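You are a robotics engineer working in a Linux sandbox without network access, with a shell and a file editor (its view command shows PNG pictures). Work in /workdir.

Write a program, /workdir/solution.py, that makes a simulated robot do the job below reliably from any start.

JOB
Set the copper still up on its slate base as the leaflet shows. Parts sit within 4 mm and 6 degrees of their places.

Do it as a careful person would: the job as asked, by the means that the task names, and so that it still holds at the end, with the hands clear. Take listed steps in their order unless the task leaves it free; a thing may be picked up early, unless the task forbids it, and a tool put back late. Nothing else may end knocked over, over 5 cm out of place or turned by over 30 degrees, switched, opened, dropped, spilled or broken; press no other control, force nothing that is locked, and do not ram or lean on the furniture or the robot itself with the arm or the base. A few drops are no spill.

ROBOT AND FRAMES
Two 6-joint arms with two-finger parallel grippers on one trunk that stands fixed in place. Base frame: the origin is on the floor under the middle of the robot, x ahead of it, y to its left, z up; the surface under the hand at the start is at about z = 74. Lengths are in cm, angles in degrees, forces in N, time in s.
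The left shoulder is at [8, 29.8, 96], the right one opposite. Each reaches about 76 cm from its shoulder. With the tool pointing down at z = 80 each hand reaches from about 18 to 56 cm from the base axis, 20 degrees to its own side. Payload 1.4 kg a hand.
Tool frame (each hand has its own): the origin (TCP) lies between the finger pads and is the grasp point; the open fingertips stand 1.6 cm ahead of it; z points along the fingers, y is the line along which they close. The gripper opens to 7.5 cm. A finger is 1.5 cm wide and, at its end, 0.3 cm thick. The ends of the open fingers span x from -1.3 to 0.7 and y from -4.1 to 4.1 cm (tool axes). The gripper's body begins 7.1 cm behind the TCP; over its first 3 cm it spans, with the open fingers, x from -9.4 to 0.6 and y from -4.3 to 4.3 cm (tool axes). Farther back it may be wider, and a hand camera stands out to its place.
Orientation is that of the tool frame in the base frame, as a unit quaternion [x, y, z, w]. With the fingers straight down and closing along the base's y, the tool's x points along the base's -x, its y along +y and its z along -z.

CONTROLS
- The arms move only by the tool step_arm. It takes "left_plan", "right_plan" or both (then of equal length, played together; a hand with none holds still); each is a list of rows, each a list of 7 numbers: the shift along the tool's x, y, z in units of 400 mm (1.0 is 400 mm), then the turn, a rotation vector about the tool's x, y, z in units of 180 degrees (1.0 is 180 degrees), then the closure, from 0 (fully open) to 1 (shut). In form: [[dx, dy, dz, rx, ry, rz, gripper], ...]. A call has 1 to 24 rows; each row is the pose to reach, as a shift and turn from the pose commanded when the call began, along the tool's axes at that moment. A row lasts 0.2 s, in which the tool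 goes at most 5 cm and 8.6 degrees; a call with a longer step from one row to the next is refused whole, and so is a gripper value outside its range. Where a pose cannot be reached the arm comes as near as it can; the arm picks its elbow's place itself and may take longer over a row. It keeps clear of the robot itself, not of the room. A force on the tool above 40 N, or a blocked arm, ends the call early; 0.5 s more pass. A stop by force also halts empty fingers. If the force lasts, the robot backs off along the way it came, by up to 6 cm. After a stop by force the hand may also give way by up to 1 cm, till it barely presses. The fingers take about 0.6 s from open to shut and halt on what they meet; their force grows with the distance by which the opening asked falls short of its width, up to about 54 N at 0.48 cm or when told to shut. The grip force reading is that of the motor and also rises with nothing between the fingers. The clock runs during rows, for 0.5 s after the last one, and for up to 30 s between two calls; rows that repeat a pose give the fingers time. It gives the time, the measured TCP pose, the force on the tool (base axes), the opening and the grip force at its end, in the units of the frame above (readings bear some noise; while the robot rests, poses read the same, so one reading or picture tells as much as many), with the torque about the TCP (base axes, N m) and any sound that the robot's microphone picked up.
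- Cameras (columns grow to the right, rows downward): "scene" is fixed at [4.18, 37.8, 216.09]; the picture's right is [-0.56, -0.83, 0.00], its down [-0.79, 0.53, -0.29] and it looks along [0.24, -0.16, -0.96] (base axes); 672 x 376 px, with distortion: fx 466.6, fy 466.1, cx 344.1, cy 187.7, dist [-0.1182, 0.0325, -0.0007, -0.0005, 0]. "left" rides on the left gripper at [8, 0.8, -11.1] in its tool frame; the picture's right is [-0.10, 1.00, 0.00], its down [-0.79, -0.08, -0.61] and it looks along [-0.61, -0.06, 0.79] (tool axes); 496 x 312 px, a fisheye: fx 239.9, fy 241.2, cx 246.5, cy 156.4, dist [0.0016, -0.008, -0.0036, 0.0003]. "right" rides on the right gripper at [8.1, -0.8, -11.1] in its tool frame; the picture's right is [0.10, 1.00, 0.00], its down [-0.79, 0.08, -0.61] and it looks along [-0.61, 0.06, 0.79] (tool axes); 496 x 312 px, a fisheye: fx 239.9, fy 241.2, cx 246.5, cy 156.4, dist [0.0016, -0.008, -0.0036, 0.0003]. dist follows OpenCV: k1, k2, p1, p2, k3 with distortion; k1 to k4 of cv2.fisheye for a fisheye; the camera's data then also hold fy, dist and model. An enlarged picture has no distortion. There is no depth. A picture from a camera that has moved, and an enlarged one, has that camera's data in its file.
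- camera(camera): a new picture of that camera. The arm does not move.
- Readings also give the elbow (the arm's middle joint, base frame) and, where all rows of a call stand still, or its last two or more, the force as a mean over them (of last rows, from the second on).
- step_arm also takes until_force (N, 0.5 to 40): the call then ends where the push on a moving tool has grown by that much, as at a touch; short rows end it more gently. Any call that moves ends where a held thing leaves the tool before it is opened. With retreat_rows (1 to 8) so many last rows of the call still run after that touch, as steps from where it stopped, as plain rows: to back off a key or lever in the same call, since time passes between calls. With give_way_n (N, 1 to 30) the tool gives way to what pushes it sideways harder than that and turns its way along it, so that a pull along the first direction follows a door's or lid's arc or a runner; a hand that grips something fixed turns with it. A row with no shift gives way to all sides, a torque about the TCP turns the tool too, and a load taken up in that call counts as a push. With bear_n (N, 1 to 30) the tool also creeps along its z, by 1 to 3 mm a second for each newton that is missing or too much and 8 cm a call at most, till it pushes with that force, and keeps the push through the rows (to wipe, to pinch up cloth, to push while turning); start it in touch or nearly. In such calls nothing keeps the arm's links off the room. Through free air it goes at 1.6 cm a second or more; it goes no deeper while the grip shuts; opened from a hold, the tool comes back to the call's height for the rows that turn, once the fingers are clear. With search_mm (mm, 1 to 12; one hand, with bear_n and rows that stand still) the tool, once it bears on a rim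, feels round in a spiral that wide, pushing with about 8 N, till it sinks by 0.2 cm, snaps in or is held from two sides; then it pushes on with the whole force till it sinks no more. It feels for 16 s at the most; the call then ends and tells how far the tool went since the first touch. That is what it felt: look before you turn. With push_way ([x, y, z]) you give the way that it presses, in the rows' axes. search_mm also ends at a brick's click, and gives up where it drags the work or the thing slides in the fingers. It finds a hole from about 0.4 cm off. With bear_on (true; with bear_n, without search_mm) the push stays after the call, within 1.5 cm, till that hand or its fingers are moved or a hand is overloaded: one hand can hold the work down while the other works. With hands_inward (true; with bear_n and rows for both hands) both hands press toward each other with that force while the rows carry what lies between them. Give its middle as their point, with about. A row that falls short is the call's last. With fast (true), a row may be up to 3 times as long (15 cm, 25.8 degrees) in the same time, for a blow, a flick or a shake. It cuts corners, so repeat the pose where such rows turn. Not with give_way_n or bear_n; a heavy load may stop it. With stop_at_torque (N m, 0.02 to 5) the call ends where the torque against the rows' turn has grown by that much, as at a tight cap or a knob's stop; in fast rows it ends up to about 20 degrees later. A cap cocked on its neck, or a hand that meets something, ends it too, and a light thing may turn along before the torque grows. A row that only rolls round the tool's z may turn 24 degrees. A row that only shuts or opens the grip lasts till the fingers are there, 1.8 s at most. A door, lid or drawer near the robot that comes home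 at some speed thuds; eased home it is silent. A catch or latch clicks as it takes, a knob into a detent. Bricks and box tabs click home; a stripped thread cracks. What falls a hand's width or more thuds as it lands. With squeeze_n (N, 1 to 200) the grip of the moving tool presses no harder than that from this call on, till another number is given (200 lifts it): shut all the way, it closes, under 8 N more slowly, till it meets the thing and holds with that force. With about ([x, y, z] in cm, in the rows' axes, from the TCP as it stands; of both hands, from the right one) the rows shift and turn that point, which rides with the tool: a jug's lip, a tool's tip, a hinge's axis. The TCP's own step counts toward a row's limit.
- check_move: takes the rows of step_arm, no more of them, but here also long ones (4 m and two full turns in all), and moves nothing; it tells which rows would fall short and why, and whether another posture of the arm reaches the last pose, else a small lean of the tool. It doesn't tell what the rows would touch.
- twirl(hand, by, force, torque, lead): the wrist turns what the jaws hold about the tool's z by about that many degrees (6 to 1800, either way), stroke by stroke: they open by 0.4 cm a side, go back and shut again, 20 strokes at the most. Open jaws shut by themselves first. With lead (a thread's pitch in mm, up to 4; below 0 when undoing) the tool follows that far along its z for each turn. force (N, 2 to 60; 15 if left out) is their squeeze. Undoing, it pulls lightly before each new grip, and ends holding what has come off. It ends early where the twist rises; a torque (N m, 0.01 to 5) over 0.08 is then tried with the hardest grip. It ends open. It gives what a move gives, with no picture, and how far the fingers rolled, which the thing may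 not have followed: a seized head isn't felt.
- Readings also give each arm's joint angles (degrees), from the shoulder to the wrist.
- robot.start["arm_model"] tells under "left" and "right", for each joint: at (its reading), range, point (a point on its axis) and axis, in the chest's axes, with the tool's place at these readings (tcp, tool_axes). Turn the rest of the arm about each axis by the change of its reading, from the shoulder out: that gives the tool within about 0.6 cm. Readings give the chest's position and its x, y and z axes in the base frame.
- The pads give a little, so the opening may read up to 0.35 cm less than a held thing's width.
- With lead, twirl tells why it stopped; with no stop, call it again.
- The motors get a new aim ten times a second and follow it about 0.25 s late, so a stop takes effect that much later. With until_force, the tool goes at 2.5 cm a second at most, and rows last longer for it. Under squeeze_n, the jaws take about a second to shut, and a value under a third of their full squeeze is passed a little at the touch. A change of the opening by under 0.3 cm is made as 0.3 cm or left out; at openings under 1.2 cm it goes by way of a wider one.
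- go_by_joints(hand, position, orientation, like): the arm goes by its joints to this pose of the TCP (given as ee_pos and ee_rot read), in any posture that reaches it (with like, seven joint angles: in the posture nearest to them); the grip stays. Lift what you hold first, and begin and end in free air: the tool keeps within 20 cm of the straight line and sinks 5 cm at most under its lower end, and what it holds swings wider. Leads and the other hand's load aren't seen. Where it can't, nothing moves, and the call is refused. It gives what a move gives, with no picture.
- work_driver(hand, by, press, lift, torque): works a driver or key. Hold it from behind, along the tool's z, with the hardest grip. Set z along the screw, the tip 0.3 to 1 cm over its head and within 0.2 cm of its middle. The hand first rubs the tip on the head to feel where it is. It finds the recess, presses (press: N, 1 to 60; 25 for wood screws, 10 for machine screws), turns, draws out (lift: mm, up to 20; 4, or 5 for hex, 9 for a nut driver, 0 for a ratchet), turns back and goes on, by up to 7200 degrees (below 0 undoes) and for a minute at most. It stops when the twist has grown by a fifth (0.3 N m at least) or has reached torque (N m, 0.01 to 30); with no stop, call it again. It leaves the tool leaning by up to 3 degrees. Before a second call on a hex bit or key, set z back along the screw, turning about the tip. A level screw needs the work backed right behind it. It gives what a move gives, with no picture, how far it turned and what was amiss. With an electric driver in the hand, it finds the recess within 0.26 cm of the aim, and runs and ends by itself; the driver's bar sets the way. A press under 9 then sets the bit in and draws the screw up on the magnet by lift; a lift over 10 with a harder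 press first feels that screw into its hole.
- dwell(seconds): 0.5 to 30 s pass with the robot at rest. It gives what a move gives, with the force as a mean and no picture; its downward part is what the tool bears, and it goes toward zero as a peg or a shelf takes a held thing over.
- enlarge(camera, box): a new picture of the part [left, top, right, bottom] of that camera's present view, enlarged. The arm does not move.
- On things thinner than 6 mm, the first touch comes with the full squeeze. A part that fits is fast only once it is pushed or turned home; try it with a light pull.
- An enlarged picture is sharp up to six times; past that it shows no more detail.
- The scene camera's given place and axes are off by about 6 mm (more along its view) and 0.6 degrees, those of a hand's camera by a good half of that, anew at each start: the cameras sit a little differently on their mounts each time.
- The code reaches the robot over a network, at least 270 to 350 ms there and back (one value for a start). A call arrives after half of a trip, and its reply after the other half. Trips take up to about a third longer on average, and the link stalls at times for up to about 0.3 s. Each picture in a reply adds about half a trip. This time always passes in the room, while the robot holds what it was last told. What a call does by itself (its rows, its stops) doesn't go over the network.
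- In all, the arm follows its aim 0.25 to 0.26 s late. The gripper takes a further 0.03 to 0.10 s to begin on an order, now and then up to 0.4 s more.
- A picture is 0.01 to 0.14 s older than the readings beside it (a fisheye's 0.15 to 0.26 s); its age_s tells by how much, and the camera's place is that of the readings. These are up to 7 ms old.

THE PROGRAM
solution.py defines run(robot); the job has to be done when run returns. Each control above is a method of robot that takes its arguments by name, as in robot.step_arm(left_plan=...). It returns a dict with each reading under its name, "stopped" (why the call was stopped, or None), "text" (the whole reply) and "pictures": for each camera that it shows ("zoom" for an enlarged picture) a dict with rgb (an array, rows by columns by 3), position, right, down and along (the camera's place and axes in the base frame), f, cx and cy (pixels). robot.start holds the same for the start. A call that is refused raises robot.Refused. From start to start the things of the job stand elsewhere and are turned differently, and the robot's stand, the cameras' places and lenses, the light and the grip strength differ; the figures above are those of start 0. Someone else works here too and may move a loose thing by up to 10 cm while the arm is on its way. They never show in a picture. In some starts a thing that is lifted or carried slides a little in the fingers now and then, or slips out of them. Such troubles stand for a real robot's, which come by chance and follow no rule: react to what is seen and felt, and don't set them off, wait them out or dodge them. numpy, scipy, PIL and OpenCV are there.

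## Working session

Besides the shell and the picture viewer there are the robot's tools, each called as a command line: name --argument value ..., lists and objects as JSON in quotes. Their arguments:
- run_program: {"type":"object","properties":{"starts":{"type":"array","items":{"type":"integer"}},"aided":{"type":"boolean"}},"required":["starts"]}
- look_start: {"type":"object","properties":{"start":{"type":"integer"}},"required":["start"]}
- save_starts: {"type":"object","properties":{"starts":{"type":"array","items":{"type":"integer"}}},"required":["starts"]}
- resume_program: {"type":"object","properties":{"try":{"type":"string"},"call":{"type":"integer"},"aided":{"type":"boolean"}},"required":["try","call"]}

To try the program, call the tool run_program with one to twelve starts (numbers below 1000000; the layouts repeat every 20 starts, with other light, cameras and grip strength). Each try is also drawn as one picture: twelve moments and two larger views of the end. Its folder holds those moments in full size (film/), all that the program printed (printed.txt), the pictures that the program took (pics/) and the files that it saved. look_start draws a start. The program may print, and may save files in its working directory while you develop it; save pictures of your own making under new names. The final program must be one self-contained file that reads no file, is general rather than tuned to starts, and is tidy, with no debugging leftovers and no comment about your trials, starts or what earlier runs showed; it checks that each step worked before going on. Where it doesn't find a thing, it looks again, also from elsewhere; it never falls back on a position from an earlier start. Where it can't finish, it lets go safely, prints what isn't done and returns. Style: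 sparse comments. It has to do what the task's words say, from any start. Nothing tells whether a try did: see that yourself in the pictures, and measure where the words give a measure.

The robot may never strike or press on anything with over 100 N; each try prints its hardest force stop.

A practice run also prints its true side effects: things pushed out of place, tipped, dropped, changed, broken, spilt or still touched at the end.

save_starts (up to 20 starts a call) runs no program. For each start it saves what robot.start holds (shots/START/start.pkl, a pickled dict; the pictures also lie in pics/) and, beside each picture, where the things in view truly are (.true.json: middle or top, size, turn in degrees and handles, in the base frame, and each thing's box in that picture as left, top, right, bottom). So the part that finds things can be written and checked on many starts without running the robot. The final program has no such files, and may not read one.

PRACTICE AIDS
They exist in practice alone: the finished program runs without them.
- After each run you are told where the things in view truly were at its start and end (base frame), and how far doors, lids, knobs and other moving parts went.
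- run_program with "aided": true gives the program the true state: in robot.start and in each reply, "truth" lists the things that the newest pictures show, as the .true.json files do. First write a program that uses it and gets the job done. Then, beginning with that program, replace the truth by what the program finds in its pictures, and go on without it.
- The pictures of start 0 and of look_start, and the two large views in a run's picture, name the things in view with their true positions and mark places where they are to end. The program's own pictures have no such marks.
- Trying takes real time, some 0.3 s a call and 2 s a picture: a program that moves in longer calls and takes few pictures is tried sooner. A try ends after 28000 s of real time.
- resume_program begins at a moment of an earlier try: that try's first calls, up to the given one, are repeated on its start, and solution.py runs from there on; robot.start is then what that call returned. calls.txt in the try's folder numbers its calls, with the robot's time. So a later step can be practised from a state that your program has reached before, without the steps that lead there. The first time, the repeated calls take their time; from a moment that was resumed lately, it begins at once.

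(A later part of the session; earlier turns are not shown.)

```bash
cd /workdir; sed -n 640,1190p solution.py
```

```text
class Belief:
    def __init__(self):
        self.P, self.members = np.zeros((0, 0)), []

    def add(self, member, sigma):
        self.members.append(member)
        self.P = np.pad(self.P, (0, len(sigma))) + np.diag(np.r_[np.zeros(len(self.P)), sigma] ** 2)
        return np.arange(len(self.P) - len(sigma), len(self.P))

    def loosen(self, slots, sigma, keep=1.0):
        self.P[slots] *= keep
        self.P[:, slots] *= keep
        self.P[slots, slots] += np.square(sigma)

    def derive(self, slots, J):
        self.P[slots] = J @ self.P
        self.P[:, slots] = self.P @ J.T

    def tie(self, thing, support, T, sigma):
        """Takes it as known that a thing lies at T in its support's axes."""
        self.correct(lambda: relative(support.frame(), thing.frame()), Match(T, H=np.diag(sigma ** -2.0), b=np.zeros(6)), 0)

    def rows(self, slots, J):
        full = np.zeros((6, len(self.P)))
        full[:, slots] = J
        return full

    def correct(self, predict, match, floor):
        """predict() gives a pose and its derivative by the state; match is the evidence on that pose."""
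        total = np.zeros(len(self.P))
        for _ in range(2):
            T, J = predict()
            PJ = self.P @ J.T
            gain = PJ @ np.linalg.inv(np.eye(6) + match.H @ (J @ PJ + floor))
            step = gain @ (match.b + match.H @ (gap(T, match.T) + J @ total)) - total
            total += step
            for member in self.members:
                member.absorb(step[member.slots])
        self.P -= gain @ match.H @ PJ.T
        self.P = (self.P + self.P.T) / 2


class Thing:
    """Its pose T is in the room's axes, or in the tool's while an arm holds it."""

    def __init__(self, belief, name, shape):
        self.belief, self.name, self.shape = belief, name, shape
        self.T, self.holder, self.known, self.doubted = np.eye(4), None, False, False
        self.slots = belief.add(self, np.zeros(6))

    def absorb(self, twist):
        self.T = nudge(self.T, twist)

    def put(self, T, sigma):
        self.T, self.holder, self.known, self.doubted = T, None, True, False
        self.belief.loosen(self.slots, sigma, keep=0)

    def loosen(self, sigma):
        self.belief.loosen(self.slots, sigma)

    def pass_to(self, arm):
        """From now on it goes with this arm, or with the room if there is none."""
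        self.T, J = relative(arm.frame(arm.tool), self.frame()) if arm else self.frame()
        self.belief.derive(self.slots, J)
        (arm or self.holder).load, self.holder = arm and self, arm

    @property
    def world(self):
        return self.holder.tool() @ self.T if self.holder else self.T

    @property
    def middle(self):
        return apply(self.world, self.shape.middle)

    def frame(self):
        if not self.holder:
            return self.T, self.belief.rows(self.slots, np.eye(6))
        tool, J = self.holder.frame(self.holder.tool)
        T = tool @ self.T
        return T, carry(tool[:3, 3], T[:3, 3]) @ J + self.belief.rows(self.slots, both(tool))


def relative(frame, other):
    """The other frame seen from the first, with its derivative by the state."""
    (A, JA), (B, JB) = frame, other
    return inv(A) @ B, both(A).T @ (JB - carry(A[:3, 3], B[:3, 3]) @ JA)


# ---------------------------------------------------------------- arms

PLAY = rad([0.2, 0.2, 0.2, 0.2, 0.25, 0.25])
ERRORS = np.r_[PLAY, rad([1.5, 3, 3, 3, 3, 3]),     # play and zero offset of each joint
               rad([1, 1, 1]), 0.5, 0.5, 0.5,       # the hand's twist in the arm's plane
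               0.6, 0.6, 0.6, rad([1, 1]),          # the shoulder's place, sag with reach
               rad([0.4, 0.4, 0.4]), 0.25, 0.25, 0.7]  # the camera on its mount
SHAKE = rad([0.4, 0.0, -0.85, 1.0, 0.75, 0.7])


class Stopped(Exception):
    """A step could not be carried through."""


def camera_pose(shot):
    return pose(Rotation.from_matrix(np.transpose([shot["right"], shot["down"], shot["along"]])).as_matrix(), shot["position"])


class Arm:
    def __init__(self, robot, belief, name):
        self.robot, self.belief, self.name, self.side = robot, belief, name, SIDE[name]
        self.e = np.zeros(len(ERRORS))
        self.slots = belief.add(self, ERRORS)
        self.q = np.zeros(6)
        self.read(robot.start)
        self.command, self.droop, self.trust = self.reading, np.zeros(6), 0
        self.closure, self.squeeze, self.load, self.span = 0.0, 25.0, None, 0.0
        self.aligned = self.onlooking = False
        self.failures = []
        self.lens = robot.start["pictures"][name]
        self.mount = inv(self.reading) @ camera_pose(self.lens)

    def read(self, reply):
        self.reading = pose(Rotation.from_quat(reply[self.name + "_ee_rot"]).as_matrix(), reply[self.name + "_ee_pos"])
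        before, self.q = self.q, ik(self.side, self.reading)[0]
        self.width, self.posture = float(np.clip(reply[self.name + "_width"], 0, OPEN)), reply[self.name + "_joint angles"]
        keep = 0.95 * np.exp(-np.abs(self.q - before).max() / rad(15))
        self.belief.loosen(self.slots[:6], PLAY * np.sqrt(1 - keep ** 2), keep)
        self.e[:6] *= keep

    def absorb(self, change):
        self.e = self.e + change

    def offsets(self, q, e):
        sag = np.stack([np.sin(q[..., 1]) - 0.5, np.sin(q[..., 1] + q[..., 2]) - 0.8], -1) * e[..., 21:23]
        return e[..., :6] + e[..., 6:12] + sag @ np.eye(6)[1:3]

    def twist(self, q, e):
        R = turn(2, q[..., 0])[..., :3, :3]
        return np.concatenate([(R @ e[..., 12:15, None])[..., 0], (R @ e[..., 15:18, None])[..., 0] + e[..., 18:21]], -1)

    def tool(self, q=None, e=None):
        """Where the tool truly is at these joint readings."""
        q, e = self.q if q is None else q, self.e if e is None else e
        return nudge(fk(self.side, q + self.offsets(q, e)), self.twist(q, e))

    def camera(self, q=None, e=None):
        return self.tool(q, e) @ self.mount @ nudge(np.eye(4), (self.e if e is None else e)[..., 23:])

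    def frame(self, of):
        T = of()
        return T, self.belief.rows(self.slots, gap(T, of(e=self.e + 1e-4 * np.eye(len(self.e)))).T / 1e-4)

    def solve(self, T):
        """The joint readings at which the tool is truly at T, and the room (degrees) left to the nearest limit."""
        q = ik(self.side, T)[0]
        q, stretch = ik(self.side, nudge(T, -self.twist(q - self.offsets(q, self.e), self.e)))
        q = q - self.offsets(q - self.offsets(q, self.e), self.e)
        room = np.degrees(np.minimum(q - Q_LO - rad([0, 0, 12, 0, 0, 0]), Q_HI - q).min(-1))
        return q, np.minimum(room, (stretch - 0.25) * 8)

    def over(self, tool, height):
        """The pose at this height over another, or as near to that as the arm reaches."""
        tools = shift(np.outer(height - np.arange(0, 2.1, 0.5), UP)) @ tool
        return tools[np.argmax(self.solve(tools)[1].clip(None, 1))]

    def order(self, control, goal, **arguments):
        try:
            reply = control(**arguments)
        except self.robot.Refused as refusal:
            raise Stopped(str(refusal)) from refusal
        self.read(reply)
        self.command = goal
        if reply["stopped"]:
            self.command, self.droop = self.reading, np.zeros(6)
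            raise Stopped(reply["stopped"])
        return reply

    def restate(self, T):
        """Sets the pose from which the robot counts the next rows."""
        self.order(self.robot.go_by_joints, T, hand=self.name, position=T[:3, 3].tolist(),
                   orientation=Rotation.from_matrix(T[:3, :3]).as_quat().tolist(), like=list(self.posture))

    def play(self, Q):
        """Sends the arm through these joint readings, one to a row."""
        poses = fk(self.side, (np.asarray(Q) + self.droop).clip(Q_LO, Q_HI))
        for chunk in np.array_split(poses, -(-len(poses) // 24)):
            step = gap(np.eye(4), inv(self.command) @ chunk)
            rows = np.column_stack([step[:, 3:] / 40, step[:, :3] / np.pi, np.full(len(step), self.closure)])
            reply = self.order(self.robot.step_arm, chunk[-1], **{self.name + "_plan": rows.tolist()}, squeeze_n=self.squeeze)
            if "out of reach" in reply["text"]:
                try:
                    self.restate(self.command)
                except Stopped:
                    self.restate(self.reading)

    @property
    def aimed(self):
        return ik(self.side, self.command)[0] - self.droop

    def rows_to(self, start, goal, pace):
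        steps = np.abs(gap(*(fk(self.side, np.linspace(start, goal, 21))[k:k + 20] for k in (0, 1))))
        n = int(30 * max(norm(steps[:, 3:], axis=1).max() / 4.6, norm(steps[:, :3], axis=1).max() / rad(8)) / pace) + 1
        t = np.arange(1, n + 1) / n
        return start + np.outer(t - 0.5 * np.sin(2 * np.pi * t) / (2 * np.pi), goal - start)

    def eased(self, Q, start=0):
        """The rows from start on, with the shoulder led by its friction and a fading shake of the other joints."""
        Q = np.vstack([Q, np.tile(Q[-1], (6, 1))])
        k = np.arange(len(Q))
        way = Q[-1, 1] - (Q[start - 1, 1] if start else self.q[1])
        reach = norm(fk(self.side, Q[-1])[:2, 3] - [6, 30 * self.side])
        Q[start:-1, 1] += np.tanh(way / rad(0.1)) * rad(0.35 + 0.009 * reach)
        return Q + np.outer((k >= start) * (-1) ** k * np.minimum(1, k[::-1] / 5), SHAKE)

    def follow(self, path, settle=False):
        path = [self.aimed, *path]
        Q = np.vstack([self.rows_to(a, b, 0.7 if self.load else 1) for a, b in zip(path, path[1:])])
        self.trust, self.onlooking = 0, False
        self.play(self.eased(np.vstack([Q, Q[-1:]]), len(Q)) if settle else np.vstack([Q, Q[-1:]]))

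    def glide(self, goal, speed=0.5):
        """Moves the tool along a straight line and lets it settle there."""
        start = self.tool(self.aimed)
        twist = gap(start, goal)
        n = int(max(norm(twist[3:]) / speed, norm(twist[:3]) / rad(3))) + 1
        Q, room = self.solve(nudge(start, np.outer(np.arange(1, n + 1) / n, twist)))
        if room[-1] < -1.5:
            raise Stopped("out of reach")
        self.play(self.eased(Q))

    def learn(self):
        """Notes how far the arm, hanging free, has come to rest off its aim."""
        if norm((fk(self.side, self.aimed) - self.reading)[:3, 3]) > 3.2:
            raise Stopped("the hand is held up")
        self.trust = min(self.trust + 1, 3)
        self.droop = self.droop + (self.aimed - self.q).clip(-rad(0.8), rad(0.8)) / (self.trust + 0.5)

    def grip(self, width, squeeze=25.0):
        self.closure, self.squeeze = float(np.clip(1 - width / OPEN, 0, 1)), squeeze
        self.play([self.aimed] * 2)

    def enlarge(self, points):
        """A picture of the part of the camera's view that holds these points."""
        X = apply(inv(self.camera()), points)
        u = unit(X[:, :2]) * np.arctan2(norm(X[:, :2], axis=1), X[:, 2])[:, None] * self.lens["f"]
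        u = u + [self.lens["cx"], self.lens["cy"]]
        size = np.array(self.lens["rgb"].shape[1::-1])
        low = np.clip(u.min(0), 0, size - 60)
        high = np.clip(u.max(0), low + 60, size)
        shot = self.robot.enlarge(camera=self.name, box=[int(v) for v in (*low, *high)])["pictures"]["zoom"]
        self.q = ik(self.side, camera_pose(shot) @ inv(self.mount))[0]
        return Picture(shot)


# ---------------------------------------------------------------- keeping clear

CELL, CORNER, CELLS = 0.5, np.array([0.0, -90.0]), (220, 360)
MARGINS = ((0.5, 0.3), (1.2, 0.8), (2.5, 2.5), (2.5, 5))
HIT = 100.0
HIGH = rad([0, -10, 85, 70, 0, 0])
BALL = np.array([[0, 0, -1], [.8, 0, -.6], [-.8, 0, -.6], [0, .8, -.6], [0, -.8, -.6]])


def cell(points):
    i = ((points[..., :2] - CORNER) / CELL + 0.5).astype(int)
    return i[..., 0].clip(0, CELLS[0] - 1), i[..., 1].clip(0, CELLS[1] - 1)


def cover(grid, cloud, value):
    corners = cv2.convexHull(((cloud[:, 1::-1] - CORNER[::-1]) / CELL * 16).astype(np.int32))
    return cv2.fillConvexPoly(grid, corners, float(value), cv2.LINE_8, 4)


def disc(radius):
    return cv2.getStructuringElement(cv2.MORPH_ELLIPSE, (2 * round(radius / CELL) + 1,) * 2)


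def forearm(arm, q):
    """Points along the forearm, and those of the wrist and of its motor, which juts out."""
    q = q + arm.offsets(q, arm.e)
    joints, pitch = links(arm.side, q)
    motor = joints[3] + 5.5 * (turn(2, q[..., 0]) @ turn(1, pitch))[..., :3, 0]
    return np.stack([joints[1] + t * (joints[2] - joints[1]) for t in np.linspace(0, 1, 6)] + [joints[3], motor], -2)


def limb(arm, q, points):
    """Some points that go with the tool, followed by the underside of the forearm."""
    underside = (forearm(arm, q)[..., None, :] + 4.5 * BALL).reshape(q.shape[:-1] + (-1, 3))
    return np.concatenate([apply(arm.tool(q), points), underside], -2)


class Room:
    """How high things stand over each spot of the table, widened by several margins, and where the other arm is."""

    def __init__(self, ground, clouds, other_arm):
        self.other_arm, tops = other_arm, np.zeros(CELLS, np.float32)
        for cloud in sorted(clouds, key=lambda c: c[:, 2].max()):
            cover(tops, cloud, cloud[:, 2].max())
        self.tops = np.maximum(tops, ground)
        self.maps = [cv2.dilate(self.tops, disc(aside)) + above for aside, above in MARGINS]

    def crowding(self, points, sagging=False):
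        """0 where a set of points is well clear, a little where it is near, HIT or more where it touches."""
        i, j = cell(points)
        depth = [(m[i, j] - points[..., 2]).max(-1).clip(0) for m in self.maps]
        return (depth[0] > 0) * (HIT + depth[0]) + 3 * depth[1].clip(0, 1) + 0.4 * (depth[2].clip(0, 2.5) + sagging * depth[3].clip(0, 2.5))

    def grazing(self, points):
        """The crowding of fingertips that may go right up to things."""
        depth = (self.tops[cell(points)] - points[..., 2]).max(-1)
        return HIT * (depth > -0.05) + self.crowding(points).clip(None, 7)

    def apart(self, points):
        """How far a set of points is from the other arm."""
        least = np.full(points.shape[:-2], np.inf)
        for centre in self.other_arm:
            least = np.minimum(least, norm(points[..., ::3, :] - centre, axis=-1).min(-1) - 7)
        return least

    def arm_crowding(self, arm, q, points, sagging=False):
        cloud = limb(arm, q, points)
        x, y, z = np.moveaxis(cloud[..., :len(points), :], -1, 0)
        trunk = np.minimum(np.maximum(x - 17, z - 97), np.hypot(x - 6, y - 30 * arm.side) - 11).min(-1)
        robot = np.minimum(trunk, self.apart(cloud))
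        return self.crowding(cloud, sagging) + HIT * (robot < 0) + 0.5 * (2 - robot).clip(0)

    def route(self, arm, goal, points, rng):
        """Joint waypoints from where the arm is to the goal; detours lead upward."""
        start = arm.aimed
        ends = self.arm_crowding(arm, np.array([start, goal]), points, True)

        def cost(path):
            total = 0.0
            for k, (a, b) in enumerate(zip(path, path[1:])):
                length = np.abs(b - a) @ [45, 35, 30, 15, 12, 6]
                t = np.linspace(0, 1, int(length / 1.5) + 3)[1:-1]
                crowd = self.arm_crowding(arm, a + np.outer(t, b - a), points, True)
                if k == 0 and ends[0] >= HIT:
                    crowd[(t * length < 5) & (crowd <= ends[0] + 0.3)] = 5
                total += crowd.sum() + 0.06 * length + 0.3
            return total

        def raised(q, toward_high):
            up, bend, pitch = rng.uniform([0, -.4, -.15], [.7, .7, .3]) * rng.uniform(0.15, 1)
            if toward_high:
                q = q + rng.uniform(0.2, 1) * (HIGH - q) * [0, 1, 1, 1, 1, 0]
                up, bend, pitch = rng.normal(0, 0.05, 3)
            return (q + [rng.normal(0, 0.05), -up, bend, up - bend - pitch, 0, 0]).clip(Q_LO + rad(16), Q_HI - rad(2))

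        best = [start, goal]
        least = cost(best)
        enough = 0.06 * np.abs(goal - start) @ [45, 35, 30, 15, 12, 6] + 2 + 1.5 * ends.clip(0, 5).sum()
        for k in range(150):
            if least < enough or (k >= 40 and least < HIT):
                break
            path = [start, *[raised(start + t * (goal - start), k % 4 == 3) for t in
                             ([rng.uniform()] if k % 3 == 0 else [rng.uniform(0, .25), rng.uniform(.75, 1)])], goal]
            least, best = min((least, best), (cost(path), path), key=lambda c: c[0])
        if least >= HIT:
            raise Stopped("no clear way")
        return best[1:]


SLIDE = np.array([rad(1), rad(6), rad(1), 0.3, 0.03, 0.3])
SEEN, GONE = 0.38, 0.15
BULK = [[0, 0, -2], [8, 0, -11], [-4, 0, -9], [-4, 0, -18]]


def ball(centre, radius):
    return centre + radius * unit([[x, y, z] for x in (-1, 0, 1) for y in (-1, 0, 1) for z in (-1, 0, 1)])


def way_out(tool):
    """Upward as far as that leaves the pads in their planes, and backward where these lie flat."""
    y, z = tool[..., :3, 1], tool[..., :3, 2]
    return unit(UP - y * y[..., 2:] - 6 * z * y[..., 2:] ** 4)


class Bench:
    """The arms, the things on the table, and looking at them."""

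    def __init__(self, robot):
        self.belief, self.rng = Belief(), np.random.default_rng(0)
        self.arms = [Arm(robot, self.belief, name) for name in SIDE]
        self.things = {name: Thing(self.belief, name, shape) for name, shape in SHAPES.items()}
        self.seated, self.ignored = set(), []
        self.sites, self.hints, self.looked, self.tried, self.footing = {}, [], [], [], []

    def other(self, arm):
        return self.arms[arm is self.arms[0]]

    def loose(self, thing):
        return thing.name in STEPS and thing.name not in self.seated and not thing.holder

    def room(self, arm=None, without=()):
        clouds = [apply(t.world, s.corners) for t in self.things.values()
                  if t.known and t.holder is not (arm or self) and t not in (*without, *self.ignored) for s in t.shape.solids]
        other = self.other(arm)
        return Room(TABLE + (0 if all(self.things[name].known for name in STEPS) else 10.5), clouds,
                    np.vstack([apply(other.tool(), BULK), forearm(other, other.q)]) if arm else [])

    def body(self, arm):
        points = hand_points(arm.side, round(arm.width * 2) / 2)
        return np.vstack([points, apply(arm.load.T, arm.load.shape.corners[::3])]) if arm.load else points

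    def travel(self, arm, q, settle=False):
        arm.follow(self.room(arm).route(arm, q, self.body(arm), self.rng), settle)

    def park(self, arm):
        q = arm.solve(shift([27, 50 * arm.side, 105]) @ aim(0.8 * arm.side, 0.35))[0]
        if np.abs(q - arm.q).max() > rad(10):
            self.travel(arm, q)

    def make_room(self, arm):
        """Gets the other arm out of this one's way."""
        try:
            self.park(self.other(arm))
        except Stopped:
            self.park(arm)
            self.park(self.other(arm))

    def withdraw(self, arm):
        """Raises the hand till it is clear of everything, drawing it back where it can't go straight up."""
        room, points = self.room(arm), self.body(arm)
        for k in range(9):
            tool = arm.tool(arm.aimed)
            goals = shift(2.5 * unit((way_out(tool) if k < 2 else UP) - np.outer([0, 0.5, 1.5, 9], tool[:3, 2]))) @ tool
            apart = room.apart(limb(arm, np.vstack([arm.aimed, arm.solve(goals)[0]]), points))
            goals = goals[apart[1:] > min(apart[0], 0)]
            if room.arm_crowding(arm, arm.aimed, points) < HIT or not len(goals):
                return
            with suppress(Stopped):
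                arm.glide(goals[np.argmax(arm.solve(goals)[1].clip(None, 0))])

    def vantage(self, arm, target, distance, elevation, across=np.zeros(3)):
        """The joints for a pose from which the camera sees the target past the fingers."""
        n = 700
        azimuth = np.arctan2(target[1] - 30 * arm.side, target[0] - 6)
        heading = azimuth + rad(self.rng.uniform(-95, 95, n))
        steep, off = np.clip(elevation + self.rng.normal(0, 10, n), 2, 88), self.rng.uniform(8, 22, n)
        far = distance * np.exp(self.rng.normal(0.05, 0.2, n))
        T = aim(heading, rad(52.4 + off - steep))
        sight = np.column_stack([np.cos(heading), np.sin(heading), 0 * heading]) * np.cos(rad(steep))[:, None] - np.outer(np.sin(rad(steep)), UP)
        T[:, :3, 3] = target - far[:, None] * sight - T[:, :3, :3] @ arm.mount[:3, 3]
        q, room = arm.solve(T)
        cost = np.abs(steep - elevation) / 8 + 6 * np.abs(np.log(far / distance)) + np.abs(q - arm.q).max(1)
        cost += 5 * (sight @ across) ** 2
        for point, before in self.looked:
            cost += 1.5 * (norm(point - target) < 8) * (norm(T[:, :3, 3] - before, axis=1) < 0.45 * distance)
        apart = norm(apply(T, BULK)[:, :, None] - apply(self.other(arm).tool(), BULK), axis=3).min((1, 2))
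        ok = np.flatnonzero((room > 3) & (apart > 15))
        ok = ok[np.argsort(cost[ok])[:80]]
        if not len(ok):
            raise Stopped("no place to look from")
        room = self.room(arm)
        line = target - np.linspace(5.5, far[ok], 20).T[..., None] * sight[ok, None]
        cost = cost[ok] + 2 * room.arm_crowding(arm, q[ok], self.body(arm)) + 3 * (room.tops[cell(line)] > line[..., 2]).any(1)
        best = ok[cost.argmin()]
        self.looked = self.looked[-5:] + [(target, T[best, :3, 3])]
        return q[best]

    def blockers(self, arm, but=None):
        back = inv(arm.camera())
        found = [(t.shape, back @ t.world) for t in self.things.values() if t.known and t is not but]
        return found + [(hand(round(a.width, 1), 0.1), back @ a.tool()) for a in self.arms]

    def fit(self, arm, picture, thing, extra=None):
        """The thing's best match near where it is believed to be."""
        T, J = relative(arm.frame(arm.camera), thing.frame())
        cov = J @ self.belief.P @ J.T + self.floor(thing.shape, T)
        if extra is not None:
            R = both(inv(arm.camera()) @ (thing.holder.tool() if thing.holder else np.eye(4)))
            cov = cov + R @ np.diag(np.square(extra)) @ R.T
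        return picture.fit(thing.shape, T, cov, self.blockers(arm, thing))

    @staticmethod
    def floor(shape, T):
        """The errors of a match that more edge points don't remove."""
        middle = apply(T, shape.middle)
        M = carry(middle, T[:3, 3])
        cov = np.diag([rad(0.3)] * 3 + [0.015] * 3) ** 2
        cov[3:, 3:] += np.outer(middle, middle) * (0.001 + 0.008 / shape.radius) ** 2
        return M @ cov @ M.T

    def accept(self, arm, thing, match):
        self.belief.correct(lambda: relative(arm.frame(arm.camera), thing.frame()), match, self.floor(thing.shape, match.T))

    def gauge(self, arm):
        """Finds where the camera sits on the hand from the look of the open fingers."""
        def predict():
            return relative(arm.frame(arm.camera), arm.frame(arm.tool))
        picture = arm.enlarge(apply(arm.tool(), [[0, y, z] for y in (-5.5, 5.5) for z in (-4, 3)]))
        T, cov = predict()[0], np.diag([0.005] * 3 + [0.3] * 3) ** 2
        match = max((picture.fit(FINGERTIPS, nudge(T, [0, 0, 0, 0, 0, d]), cov) for d in np.arange(-2, 2.1, 0.5)), key=lambda m: m.score)
        if match.score > 0.7:
            self.belief.correct(predict, match, self.floor(FINGERTIPS, T))
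        return match.score > 0.7

    def see(self, arm, picture, thing, keen=True):
        """Matches a thing where it is believed to be, or, if keen, somewhat off. Gives the score, nan if it is hardly in view."""
        match = self.fit(arm, picture, thing)
        if match.count < 120:
            return np.nan
        steady = thing.name in self.seated
        if keen and match.score < (SEEN if steady else 0.62):
            extra = 2 * SLIDE if thing.holder else doubt(3, 6, 0.7, 0.4)
            wide = self.fit(arm, picture, thing, extra)
            if wide.score > max(match.score + 0.08, 0.6 if steady else 0.5):
                match = wide
                thing.loosen(extra)
        if match.score > (SEEN if keen else 0.5):
            self.accept(arm, thing, match)
        thing.doubted = match.score < (SEEN if thing.doubted else GONE)
        return match.score

    def relock(self, arm):
        """Searches for the pose of a part that has shifted far in the fingers."""
        part, before, tries = arm.load, arm.load.T, []
        picture = arm.enlarge(ball(part.middle, part.shape.radius + 4))
        for twist in self.rng.normal(0, [.15, .4, .15, .7, .05, .7], (50, 6)):
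            part.T = nudge(shift(PAD), twist) @ shift(-PAD) @ before
            match = self.fit(arm, picture, part, SLIDE)
            tries.append((match.score * (match.count > 120), part.T))
        score, T = max(tries, key=lambda t: t[0])
        part.T = T if score > 0.45 else before
        part.loosen(SLIDE)
        self.regard(arm, picture, [part], part.middle)

    def regard(self, arm, picture, main, focus, within=16):
        """Matches the main things and those around the focus, the nearest first. Gives their scores."""
        def distance(thing):
            return norm(apply(thing.world, thing.shape.skin) - focus, axis=1).min()
        around = [t for t in self.things.values() if t.known and t.name != "leaflet" and (t in main or distance(t) < within)]
        around.sort(key=lambda t: (not t.holder, t.name == "base", distance(t)))
        seen = {thing: self.see(arm, picture, thing, thing in main and thing.name != "base") for thing in around}
        return seen


# ---------------------------------------------------------------- finding things
# Colour proposes poses on the table; the outline decides among them.

UNSEEN = 0.25
LEG = 17  # degrees; one edge of a tripod's leg is easily taken for the other
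ADRIFT = doubt(10, 10, 0.7, 1.5)
AREA = np.array([[x, y, TABLE + 2] for x in range(24, 80, 4) for y in range(-56, 64, 4)], float)


@lru_cache(maxsize=None)
def stances(name):
    """The tilts (degrees) at which a part lies still on a level top, each with the greatest from which it surely falls back."""
```

```bash
cd /workdir; sed -n 1190,1700p solution.py
```

```text
    """The tilts (degrees) at which a part lies still on a level top, each with the greatest from which it surely falls back."""
    if name == "pipe":
        return {90: 90, 270: 270}
    shape = SHAPES[name]
    height = -apply(turn(0, rad(np.arange(0, 200, 2))), shape.corners - shape.skin.mean(0))[..., 2].min(1)
    return {2 * k: 2 * k + max(2 * np.argmin(np.diff(height[k:]) > 0) - 14, 0) for k in range(91 if name in STEPS else 0)
            if height[k] == height[max(k - 7, 0):k + 8].min() and (k or name not in STEMS)}


def laid(name, turns):
    """Poses with these turns that touch a level top, the middle over the origin."""
    shape, poses = SHAPES[name], turns.reshape(-1, 4, 4).copy()
    poses[:, :3, 3] = -apply(poses, shape.middle[None])[:, 0]
    poses[:, 2, 3] -= apply(poses, shape.corners)[..., 2].min(1)
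    return poses


@lru_cache(maxsize=None)
def resting(name, tilt):
    """The poses to try for a thing at this tilt."""
    yaws = turn(2, rad(YAWS.get(name, [0])))
    if tilt % 180:
        return laid(name, turn(2, rad(np.arange(0, 360, 15)))[:, None] @ turn(0, rad(tilt)) @ (yaws[:1] if name == "pipe" else yaws[::2]))
    return shift(0.4 * (name == "pipe") * UP) @ laid(name, yaws @ turn(0, rad(tilt)))


@lru_cache(maxsize=None)
def probes(name):
    """Some points on a thing, followed by as many around it. The leaflet is told by its panel."""
    shape, rng = SHAPES[name], np.random.default_rng(0)
    if name == "leaflet":
        rim = rng.choice(shape.solids[-1].skin(0.4), 70) - shape.middle
        return shape.middle + np.vstack([rim * 0.8, rim * 1.2])
    points = rng.choice(shape.skin, 70, replace=False) - shape.middle
    inward = 1 if name in STEPS else rng.uniform(0.6, 0.97, (70, 1))
    return shape.middle + np.vstack([points * inward, points * (1 + min(0.6, 5 / shape.radius))])


class Colours:
    """How likely each pixel is of each material that no known thing accounts for."""

    def __init__(self, picture, camera, known):
        self.picture, self.camera = picture, camera
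        tone = np.log(cv2.pyrDown(picture.rgb) + 6) @ np.float32([[1, 0, 0], [-1, -1, 1], [0, 1, 0]])
        x, y, _ = self.on_level(2 * np.argwhere(tone[..., 0] < np.inf)[::7, ::-1], TABLE).T
        near = tone.reshape(-1, 3)[::7][np.argsort(np.maximum(np.abs(x - 45) / 21, np.abs(y) / 55).clip(1), kind="stable")
                                        [:max(800, ((np.abs(x - 45) < 21) & (np.abs(y) < 55)).sum())]]
        tone -= np.median(near[near[:, 2] > np.percentile(near[:, 2], 80) - 0.6], 0)
        table = np.float32(list(MATERIALS.values()))[:, None, None]
        odds = (1 + (((tone - table[..., :3]) / table[..., 3:]) ** 2).sum(-1) / 6) ** -4.5 / table[..., 3:].prod(-1)
        odds[0] *= 4
        self.maps = dict(zip(MATERIALS, odds / odds.sum(0)))
        for materials, shape, T in known:
            covered = self.silhouette(shape, T, 0.25)
            for m in materials:
                self.maps[m][covered] = np.nan

    def on_level(self, pixels, height):
        rays = np.column_stack([(pixels - self.picture.centre) / self.picture.f, np.ones(len(pixels))]) @ self.camera[:3, :3].T
        return self.camera[:3, 3] + rays * ((height - self.camera[2, 3]) / np.minimum(rays[:, 2], -0.01))[..., None]

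    def silhouette(self, shape, T, grow):
        mask = np.zeros(self.maps["table"].shape, np.uint8)
        for solid in shape.solids:
            X = apply(T, solid.corners)
            if X[:, 2].max() > 1:
                cv2.fillConvexPoly(mask, cv2.convexHull((self.picture.project(X[X[:, 2] > 1]) / 2 + 0.5).astype(np.int32)), 1)
        return cv2.distanceTransform(1 - mask, cv2.DIST_L2, 3) <= grow * self.picture.scale(shape, T) / 2

    def of(self, name):
        return np.nan_to_num(sum(self.maps[m] for m in MADE_OF[name].split()), nan=UNSEEN)

    def agreement(self, name, poses, share):
        """How much of a thing's colour lies on it and how much around it, at each of these poses."""
        u = self.picture.project(apply(inv(self.camera) @ poses, probes(name))) / 2
        return (sample(share - UNSEEN, u) + UNSEEN).reshape(len(poses), 2, -1).mean(2).T

    def spill(self, shape, T, share):
        """How much of a thing's colour lies just outside its outline."""
        rim = self.silhouette(shape, T, 0.7) & ~self.silhouette(shape, T, 0.2)
        return share[rim].sum() / max(rim.sum(), 1)

    def proposals(self, name, tilt, level, count):
        shape, share = SHAPES[name], cv2.GaussianBlur(self.of(name), (0, 0), 1.0)
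        size = self.picture.f / 80 * shape.radius
        step = int(np.clip(size / 10, 2, 8))
        density = cv2.GaussianBlur((share - UNSEEN).clip(0), (0, 0), min(size / 3, 15))
        density = (density - (name in STEPS) * cv2.blur(density, (int(3 * size) | 1,) * 2))[::step, ::step]
        order = np.argsort(-density.ravel())[:min((density > 0.06).sum(), 900)]
        if not len(order):
            return []
        pixels = 2 * step * np.column_stack(np.unravel_index(order, density.shape))[:, ::-1]
        rests = resting(name, tilt)
        heights = apply(rests, shape.middle[None])[:, 0, 2]
        found = []
        for rest, height in zip(rests, heights):
            floor = level(self.on_level(pixels, TABLE + height))
            poses = shift(self.on_level(pixels, floor + height) - height * UP) @ rest
            on, around = self.agreement(name, poses, share)
            merit = np.where((np.abs(poses[:, 0, 3] - 55) < 40) & (np.abs(poses[:, 1, 3]) < 70), on - 0.7 * around, -1)
            for _ in range(3):
                k = merit.argmax()
                found.append((merit[k], poses[k]))
                merit[norm(poses[:, :3, 3] - poses[k, :3, 3], axis=1) < 0.6 * shape.radius] = -1
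        found.sort(key=lambda f: -f[0])
        return [T for merit, T in found[:count] if merit > max(0.14, 0.5 * found[0][0])]


class Sighting:
    def __init__(self, thing, guess, play, match, merit, shown, world):
        self.thing, self.guess, self.play, self.match = thing, guess, play, match
        self.merit, self.shown, self.world, self.middle = merit, shown, world, apply(world, thing.shape.middle)

    def overlaps(self, other):
        apart = norm((self.middle - other.middle)[:2])
        sizes = self.thing.shape.radius, other.thing.shape.radius
        return apart < 1.2 * min(sizes) and max(sizes) < 1.6 * min(sizes) + 2 and {self.thing.name, other.thing.name} != {"pipe", "rest"}


def upright(thing):
    return angle(thing.world[:3, 2], UP) < 15


def freedom(thing, tilt):
    return doubt(8, 10, 0.7, 0.3) if tilt % 180 else doubt(0.3, 12 if thing.name in YAWS else 0.1, 0.5 + 0.06 * thing.shape.radius, 0.05)


class Finder(Bench):
    def __init__(self, robot):
        super().__init__(robot)
        self.fallen = []

    def tilts(self, thing):
        if thing in self.fallen:
            return {0, *stances(thing.name)}
        return {0, min(stances(thing.name))} if thing.name in STEMS and not thing.known else {0}

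    def level(self, points):
        """The height of what lies under some points: the table or the base."""
        base = self.things["base"]
        return TABLE + 1.8 * base.known * (np.abs(apply(inv(base.world), points)[:, :2]) < [13, 6]).all(1)

    def colours(self, arm, picture):
        back = inv(arm.camera())
        known = [(MADE_OF[t.name].split() + ["white", "steel"] * (t.name == "leaflet"), t.shape, back @ t.world) for t in self.things.values() if t.known]
        hands = [(MATERIALS, hand(round(a.width, 1), 0.1), back @ a.tool()) for a in self.arms]
        return Colours(picture, arm.camera(), known + hands)

    def shown(self, arm, picture, thing, T):
        return picture.shows(apply(T, probes(thing.name)[:70]), self.blockers(arm, thing)).mean()

    def rated(self, arm, picture, colours, thing, guess, play, match):
        T, share = arm.camera() @ match.T, colours.of(thing.name)
        merit = match.score + 0.4 * colours.agreement(thing.name, T[None], share)[0, 0] - colours.spill(thing.shape, match.T, share)
        return Sighting(thing, guess, play, match, merit, self.shown(arm, picture, thing, match.T), T)

    def sightings(self, arm, picture, colours, thing, tilt, spots=()):
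        name, blockers, play = thing.name, self.blockers(arm, thing), freedom(thing, tilt)
        camera = arm.frame(arm.camera)
        R = both(inv(camera[0]))
        guesses = colours.proposals(name, tilt, self.level, 12 if tilt % 180 else 7 if name in YAWS else 3)
        if thing in self.fallen:
            guesses += [shift([*p[:2], *self.level(p[None])]) @ T for p in spots for T in resting(name, tilt)]
        for guess in guesses:
            T, J = relative(camera, (guess, 0 * camera[1]))
            if self.shown(arm, picture, thing, T) < 0.65 or (name == "leaflet" and angle(inv(T @ SHEET)[:3, 3], [0, -1, 0]) > 60):
                continue
            cov = J @ self.belief.P @ J.T + R @ np.diag(play ** 2) @ R.T
            match = picture.fit(thing.shape, T, cov, blockers, 1)
            if match.score < (0.15 if thing in self.fallen else 0.3):
                continue
            if name in MARKS:
                spots = [apply(match.T @ turn(2, a), MARKS[name]) for a in (0, np.pi)]
                clear = picture.shows(spots[0], blockers) & picture.shows(spots[1], blockers)
                if clear.mean() < 0.45:
                    continue
                half = turn(2, np.pi * np.argmax([sample(picture.rgb, picture.project(X[clear])).mean() for X in spots]))
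                guess, match = guess @ half, Match(match.T @ half)
            spins = turn(2, rad([0, -LEG, LEG] if "tripod" in name else [0]))
            match = max(match, *[picture.fit(thing.shape, match.T @ spin, 0.2 * cov, blockers, 1) for spin in spins], key=lambda m: m.score)
            yield self.rated(arm, picture, colours, thing, guess, play, match)

    def borne(self, thing, T):
        """Whether a part could lie at this pose: flat at a tilt that it keeps, or else against something."""
        cloud, tilt = apply(T, thing.shape.skin), angle(T[:3, 2], UP)
        lowest = cloud[:, 2].min()
        if lowest < self.level(cloud).max() + 0.8 and any(abs(tilt - min(still, 360 - still)) < 12 for still in stances(thing.name)):
            return lowest > TABLE - 0.6
        others = np.vstack([apply(t.world, t.shape.skin[::2]) for t in self.things.values() if t.known and t is not thing])
        return lowest > TABLE - 0.6 and cKDTree(cloud).query(others, distance_upper_bound=1)[0].min() < 1

    def wander(self, arm, picture, colours, best):
        """Lets a sighting drift to any pose that fits better: a fallen part may lie on or against something."""
        thing, blockers, centre = best.thing, self.blockers(arm, best.thing), shift(best.thing.shape.middle)
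        for size in np.geomspace(1, 0.3, 30):
            T = best.match.T @ centre
            twist = self.rng.normal(0, doubt(20, 20, 0.5, 0.5)) + np.r_[0, 0, 0, self.rng.normal(0, 2) * unit(T[:3, 3])]
            match = picture.fit(thing.shape, nudge(T, size * twist) @ inv(centre), np.diag(doubt(8, 8, 0.7, 0.7) ** 2), blockers, 1)
            guess = arm.camera() @ match.T
            if match.score > best.match.score and self.borne(thing, guess):
                new = self.rated(arm, picture, colours, thing, guess, ADRIFT, match)
                best = new if new.shown > 0.85 and new.merit > best.merit else best
        return Sighting(thing, best.guess, best.play, best.match, best.merit - 0.14, best.shown, best.world)

    def identify(self, arm, picture, things, spots=()):
        """Takes note of those things that the picture clearly shows at a new place, and of spots that need a closer look.
        A picture that is such a look names its spot."""
        colours, close = self.colours(arm, picture), len(spots) > 0
        found = [s for thing in things for tilt in self.tilts(thing) for s in self.sightings(arm, picture, colours, thing, tilt, spots)]
        found.sort(key=lambda s: -s.merit)
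        found += [self.wander(arm, picture, colours, s) for thing in self.fallen for s in [s for s in found if s.thing is thing][:3]]
        found = sorted([s for s in found if s.match.score > 0.4 and s.merit > 0.45], key=lambda s: -s.merit)
        while found:
            best, thing = found[0], found[0].thing
            rival = max([s.merit for s in found if s.thing is not thing and s.overlaps(best)], default=0)
            found = [s for s in found if s.thing is not thing and not s.overlaps(best)]
            if thing.name in STEPS:
                merit = best.merit - 1.5 * max(0.88 - best.shown, 0)
                clear = merit > max(0.74, rival + 0.12) and upright(best) and not thing.known and thing not in self.fallen
                sure = clear or (close and merit > (0.7 if thing.known else 0.56))
            else:
                sure = best.merit > (0.8 if thing.name == "leaflet" else 0.7)
            if sure:
                if thing.known:
                    self.hints.append(thing.middle)
                thing.put(best.guess, best.play * [1, 1, 5, 8, 8, 1] * (1 + 9 * (thing.name == "leaflet")))
                self.accept(arm, thing, best.match)
                self.fallen = [t for t in self.fallen if t is not thing]
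            elif not close and best.merit > 0.55 and not thing.known:
                self.hints.append(best.middle)

    def scan(self, arm, target, distance, elevation, radius):
        """Looks at a spot and takes note of what is there. Tells which points of the table it has seen."""
        self.make_room(arm)
        self.travel(arm, self.vantage(arm, target, distance, elevation))
        picture, base = arm.enlarge(ball(target, radius)), self.things["base"]
        if not base.known:
            self.identify(arm, picture, [base])
            arm.aligned = base.known
        elif not arm.aligned:
            arm.aligned = self.see(arm, picture, base) > SEEN
        if not arm.aligned:
            return 0
        for thing, score in self.regard(arm, picture, [], target, radius + 5).items():
            if score < GONE and self.loose(thing) and self.shown(arm, picture, thing, inv(arm.camera()) @ thing.world) > 0.9:
                thing.known = False
                self.hints.append(thing.middle)
        self.identify(arm, picture, [t for t in self.things.values() if self.loose(t) or not t.known], [target] * (distance < 30))
        around = apply(inv(arm.camera()), (AREA[:, None] + [[3, 3, 0], [3, -3, 0], [-3, 3, 0], [-3, -3, 0], [0, 0, 5]]).reshape(-1, 3))
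        return picture.shows(around, self.blockers(arm)[-2:]).reshape(len(AREA), -1).all(1)

    def missing(self):
        return [t for t in self.things.values() if not t.known and (t.name in STEPS or t.name == "base")]

    def explore(self, near=None):
        """Looks over the table, first near a given point, till everything is found."""
        base, leaflet = self.things["base"], self.things["leaflet"]
        interest = np.ones(len(AREA)) if near is None else 0.01 + np.exp(-(norm(AREA - near, axis=1) / 11) ** 2)
        covers = norm(AREA[:, None] - AREA, axis=2) < 14
        arm, looks, patience = self.arms[0], 0, 25 if near is None else 8
        while (looks < 60 and self.missing()) or (looks < patience and not all(t.known for t in self.things.values())):
            looks += 1
            self.fallen = [t for t in self.missing() if t is not base and (near is not None or looks > 15)]
            self.hints = [p for p in self.hints if not any(
                t.known and norm((t.middle - p)[:2]) < 3 for t in self.things.values() if t.name in STEPS)]
            worth = (covers @ interest) * np.where(AREA[:, 1] * arm.side > -12, 1, 0.3)
            view = AREA[worth.argmax()], 44, 55, 20
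            mine = [k for k, p in enumerate(self.hints) if p[1] * arm.side > -12]
            if not leaflet.known and looks % 3 == 2:
                view = np.array([78, (30, 15, 40, -30)[looks // 3 % 4], TABLE + 10]), 55, 28, 34
            elif self.hints and (leaflet.known or looks > 8) and (mine or near is not None or looks > 10):
                view = self.hints.pop((mine + [0])[0]), 24, 38, 10
            if view[0][1] * arm.side < -12 or (arm.load and not self.other(arm).load):
                arm = self.other(arm)
            if not base.known or not arm.aligned:
                view = base.middle if base.known else np.array([56, 3, TABLE]) + (looks > 1) * self.rng.normal(0, [8, 14, 0]), 50, 55, 25
            try:
                interest *= 1 - 0.9 * self.scan(arm, *view)
            except Stopped:
                self.withdraw(arm)
            interest[norm(AREA - view[0], axis=1) < 6] *= 0.5
        self.hints = []
        self.footing = self.footing or [apply(t.world, t.shape.corners) for t in self.things.values() if t.known]
        self.orient_rest()

    def orient_rest(self):
        """The pipe hides the rest's post, and tells at which end it is."""
        rest, pipe = self.things["rest"], self.things["pipe"]
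        twist = gap(rest.T @ turn(2, np.pi), pipe.world)
        if rest.known and pipe.known and norm(twist[:3]) < 0.3 and norm(twist[3:]) < 2:
            rest.T = rest.T @ turn(2, np.pi)
            rest.loosen(doubt(0.1, 1, 0.2, 0.02))


# ---------------------------------------------------------------- choosing grasps

TURNS = turn(2, rad(np.arange(0, 360, 10)))
ASKEW = 14


def opening(width):
    return min(round(2 * width) / 2 + 2, OPEN)


def clearance(tools, side, width, cloud):
    """The least distance between the hand, at each of its poses, and some points."""
    least = [np.zeros(0)]
    for k in range(0, len(tools), 100):
        P = apply(inv(tools[k:k + 100]), cloud).reshape(-1, 3).astype(np.float32)
        least.append(np.min([h.distance(P) for h in hand_hulls(side, width)], 0).reshape(-1, len(cloud)).min(1))
    return np.concatenate(least)


def spigots(name):
    return np.array([[-6.5, 0, 3.3], [6.5, 0, 0]] if name == "pipe" else [[0.0, 0, 0]])


def pinches(name, spare):
    """Tool poses with their origins at the pinch, with widths and costs."""
    if name == "pipe":
        roll, heading, tilt = rad(np.mgrid[-100:101:10, 0:181:180, -45:66:10]).reshape(3, -1)
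        for k, cost in enumerate((4, 0, 2, 7)):
            x, _, z = NECK[k + 1] - NECK[k]
            G = shift((NECK[k] + NECK[k + 1]) / 2) @ turn(1, np.arctan2(-z, x)) @ turn(0, roll) @ aim(heading, tilt)
            yield G, 1.2, cost + np.abs(roll)
            flat = np.abs(roll) > rad(75)
            for back in (0.25, 0.5):
                yield G[flat] @ shift(-back * UP), 1.2, cost + np.abs(roll[flat]) + 8 * back
    if spare and name in ENDWISE:
        shape, lean = SHAPES[name], turn(1, rad(np.arange(-45, 46, 15)))
        G = shift(shape.middle + [0, ENDWISE[name], 0]) @ turn(0, np.pi / 2) @ turn(2, rad([0, 180]))[:, None] @ lean
        yield G.reshape(-1, 4, 4), shape.high[2], np.full(2 * len(lean), 8)
    if spare:
        headings = rad([-20, 0, 20, 160, 180, 200] if name == "pipe" else [0])
        G = aim(headings[:, None], rad(np.arange(-180, 180, 10))).reshape(-1, 4, 4)
        for spigot, (height, width), back in product(spigots(name), HOLDS[name], (0, 0.45)):
            yield shift(spigot + height * UP) @ G @ shift(-back * UP), width, np.full(len(G), 5 * back + 4 * (width < 1))
        return
    tilts = np.arange(-50, 81 if name == "pipe" else 131, 5)
    for height, width, cost in GRIPS[name]:
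        G, cost = shift(height * UP) @ aim(0, rad(tilts)), cost + np.abs(tilts - 35) / 25
        if name == "pipe":
            G, cost = (shift([-6.5, 0, 0]) @ TURNS[:, None] @ G).reshape(-1, 4, 4), np.tile(cost, len(TURNS))
        yield G, width, cost


@lru_cache(maxsize=None)
def grasps(name, spare):
    """Tool poses in the part's axes, by kind and by turn about the part, with each kind's width and cost.
    The spare ones serve only to move it about the table."""
    if name == "base":
        tilts = rad(np.arange(20, 51, 5))
        G = shift([[-6.5, 0, 1.85], [6.5, 0, 1.85]])[:, None, None] @ TURNS @ (aim(0, tilts) @ shift([-.55, 0, -1.58]))[:, None]
        return G.reshape(-1, len(TURNS), 4, 4), np.full(2 * len(tilts), 4.95), np.tile(4 * tilts, 2)
    rows = []
    for G, width, cost in pinches(name, spare):
        G = G @ shift(-PAD)
        view, skin = turn(1, rad(37.6)) @ shift([-8, 0, 11.1]) @ inv(G), SHAPES[name].skin
        x, y, z = np.moveaxis(apply(view, spigots(name)), -1, 0)
        unseen = np.maximum(np.abs(np.arctan2(x, z)) - rad(28), np.abs(np.arctan2(y, z)) - rad(48)).clip(0).sum(1)
        ok = (norm(apply(view, skin), axis=2).min(1) > 6.5) & (clearance(G, 1, width, skin) > -0.15)
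        if name == "pipe" and width > 1.3:
            ok &= clearance(G, 1, width, skin[skin[:, 0] > -5.6]) > 0.3
        ways = -G[:, :3, 2] if spare else way_out(G)
        for back in (0, 2, 4.5):
            ok[ok] = clearance(shift(back * ways[ok]) @ G[ok], 1, opening(width), skin) > 0.25
        rows.append((G[ok], np.full(ok.sum(), width), (cost + 6 * unseen * (not spare))[ok]))
    G, width, cost = map(np.concatenate, zip(*rows))
    return (G[:, None] if name == "pipe" else TURNS @ G[:, None]), width, cost


def rise(name, T, tool):
    """How far the hand must draw back to be well clear of a part at T."""
    return np.maximum(apply(T, SHAPES[name].corners)[:, 2].max() - tool[..., 2, 3], 0) + 4.0


class Site:
    """A pose at which a part is taken up or put down, with what it rests on there."""

    def __init__(self, support, T, sink=0.0, free=0.0):
        self.support, self.T, self.sink, self.free, self.beside = support, T, sink, free, None

    @property
    def world(self):
        return self.support.world @ self.T if self.support else self.T


class Span(Site):
    """The pipe's seat, from the dome's neck to the coil's cup."""

    def __init__(self, dome, coil):
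        super().__init__(dome, None, *STEPS["pipe"][2:])
        self.beside = coil

    @property
    def world(self):
        ends = np.array([apply(self.support.world, STEPS["pipe"][1]), apply(self.beside.world, [0, 0, 8.8])])
        x, y, z = ends[1] - ends[0]
        dip = np.arctan2(-z, np.hypot(x, y)) - np.arctan2(3.3, 13)
        return shift(ends.mean(0)) @ turn(2, np.arctan2(y, x)) @ turn(1, dip) @ shift(-spigots("pipe").mean(0))


def fold(name, cost):
    """The cost of each grasp if the part may be turned about its axis; tripods are best set as the leaflet has them."""
    least = cost.min(-1, keepdims=True) + np.zeros(cost.shape)
    if "tripod" in name:
        return np.minimum(least + ASKEW, np.min([np.roll(cost, k, -1) for k in (0, 12, 24)], 0))
    return least


class Planner(Finder):
    def seat(self, part):
        if part.name == "pipe":
            return Span(self.things["dome"], self.things["coil"])
        support, at, sink, free = STEPS[part.name]
        return Site(self.things[support], shift(at), sink, free)

    def effort(self, arm, part, site, G, width, held=False):
        """What it costs the arm to have the part at the site with each of the grasps G."""
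        T, least = shift(0.35 * held * UP) @ site.world, 0 if held else 3
        tools, width = (T @ G).reshape(-1, 4, 4), np.broadcast_to(width, G.shape[:-2]).ravel()
        near = site.support if site.support and site.support.name in STEPS else None
        around, cost = self.room(None, (part, near)), np.full(len(tools), np.inf)
        for w in np.unique(width):
            points, k = hand_points(arm.side, opening(w)), np.flatnonzero(width == w)
            k = k[(tools[k, 2, :3] @ points[::4].T).min(1) + tools[k, 2, 3] > TABLE]
            k = k[arm.solve(tools[k])[1] > least] if len(k) else k
            if not len(k):
                continue
            q, room = arm.solve(tools[k])
            out, left = arm.solve(shift(rise(part.name, T, tools[k])[:, None] * way_out(tools[k])) @ tools[k])
            room = np.min([room, left + 2, arm.solve(shift((site.free + 3) * UP) @ tools[k])[1] + 2], 0)
            tips = (points[:, 2] > -1.2) & (not upright(site))
            crowding = around.arm_crowding(arm, q, points[~tips])
            if tips.any():
                crowding += around.grazing(apply(tools[k], points[tips]))
            cost[k] = 6 * np.exp(-room.clip(0) / 7) + np.maximum(crowding, around.arm_crowding(arm, out, points)) + HIT * (room <= least)
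            k = k[cost[k] < HIT]
            if near and len(k):
                cloud = near.shape.skin[near.shape.skin[:, 2] > near.shape.high[2] - (9 if near.name == "pipe" else 1)]
                clear = clearance(tools[k], arm.side, opening(w), apply(near.world, cloud))
                cost[k] += HIT * (clear < 0.15) + 3 * (0.6 - clear).clip(0)
        return np.where(cost < HIT, cost, np.inf).reshape(G.shape[:-2])

    def efforts(self, part, site, spare=False):
        G, width, _ = grasps(part.name, spare)
        return np.array([self.effort(arm, part, site, G, width[:, None]) for arm in self.arms])

    def spots(self, part, count, shun=None):
        """Free places for a part, within the stretch of table on which things have been seen to stand."""
        table = cover(np.zeros(CELLS, np.uint8), np.vstack(self.footing), 1)
        bare = np.uint8(self.room(None, (part,)).tops < TABLE + 0.1)
        inside, free = (cv2.distanceTransform(mask, cv2.DIST_L2, 5) * CELL for mask in (table, bare))
        points = self.rng.uniform([28, -45, TABLE], [60, 45, TABLE], (800, 3))
        size = part.shape.high[0] if upright(part) else part.shape.radius
        merit = np.minimum(free[cell(points)] - size - 2.5, 3 * (inside[cell(points)] - size)).clip(None, 5)
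        merit[merit < 0] = -np.inf
        for point in shun or []:
            merit[norm((points - point)[:, :2], axis=1) < 22] = -np.inf
        found = []
        while len(found) < count and np.isfinite(merit.max()):
            found.append(points[np.argmax(merit - 0.1 * np.abs(points[:, 1]))])
            merit[norm(points - found[-1], axis=1) < 10] = -np.inf
        return [Site(None, shift(p)) for p in found]

    def vacant(self, part, site):
        cloud = apply(site.world, part.shape.skin)
        return self.room(None, (part, site.support)).crowding(cloud + 0.5 * UP) < HIT

    def slack(self, T):
        """The least room that the arms would have at any seat, were the base at T."""
        at, rooms = {"base": T}, []
        for name, (support, seat, _, _) in STEPS.items():
            at[name], G = at[support] @ shift(seat - spigots(name)[0]), grasps(name, False)[0]
            G = G[apply(G[:, 0], hand_points(1, OPEN))[..., 2].min(1) > 0.4 - 3.3 * (name == "thermometer")]
            if name != "pipe":
                rooms.append(max(arm.solve(at[name] @ G[angle(G[:, 0, :3, 2], -UP) > 30].reshape(-1, 4, 4))[1].max() for arm in self.arms))
        return min(rooms)

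    def stations(self, part, shun=None):
        """Where a part can wait for another grasp: stems go into a hole, the pipe swings round on its post."""
        rest, block = self.things["rest"], self.things["block"]
        if part.name == "pipe":
            sites = [Site(rest, shift([-6.5, 0, 0.4]) @ T @ shift([6.5, 0, 0]), 1, 1) for T in TURNS[::3]]
        elif part.name in STEMS:
            stem = STEMS[part.name]
            sites = [Site(block, shift([-7, 0, 2 - stem]), stem, stem), Site(rest, shift([-6.5, 0, 4.7 - stem]), stem, stem)]
        else:
            return self.spots(part, 6, shun)
        return [s for s in sites if s.support.known and self.vacant(part, s) and apply(s.world, spigots(part.name))[:, 0].min() > 24]

    def plan(self, part, goals):
        """The cost of getting the part to one of the goals with each grasp, and from each site on the way."""
        own = grasps(part.name, False)[2][:, None]
        value = np.min([fold(part.name, self.efforts(part, goal)) for goal in goals], 0) + own
        stations = self.stations(part)
        tables = [self.efforts(part, site) for site in stations]
        onward = []
        for _ in range(2):
            onward = [(table + value).min() + 10 for table in tables]
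            value = np.min([value, *[fold(part.name, table) + own + cost for table, cost in zip(tables, onward)]], 0)
        return value, [(goal, 0) for goal in goals] + list(zip(stations, onward))

    def detour(self, part, value):
        """The same for the spare grasps, by way of poses on the table. A part may be let go to topple into one."""
        name, own = part.name, grasps(part.name, True)[2][:, None]
        pairs = [[Site(None, spot.world @ laid(name, yaw @ turn(0, rad(tilt)))[0]) for tilt in tilts]
                 for spot, yaw, tilts in product(self.spots(part, 5), TURNS[::3], stances(name).items())]
        if not pairs:
            return np.inf, []
        onward = np.array([(self.efforts(part, still) + value).min() for still, _ in pairs])
```

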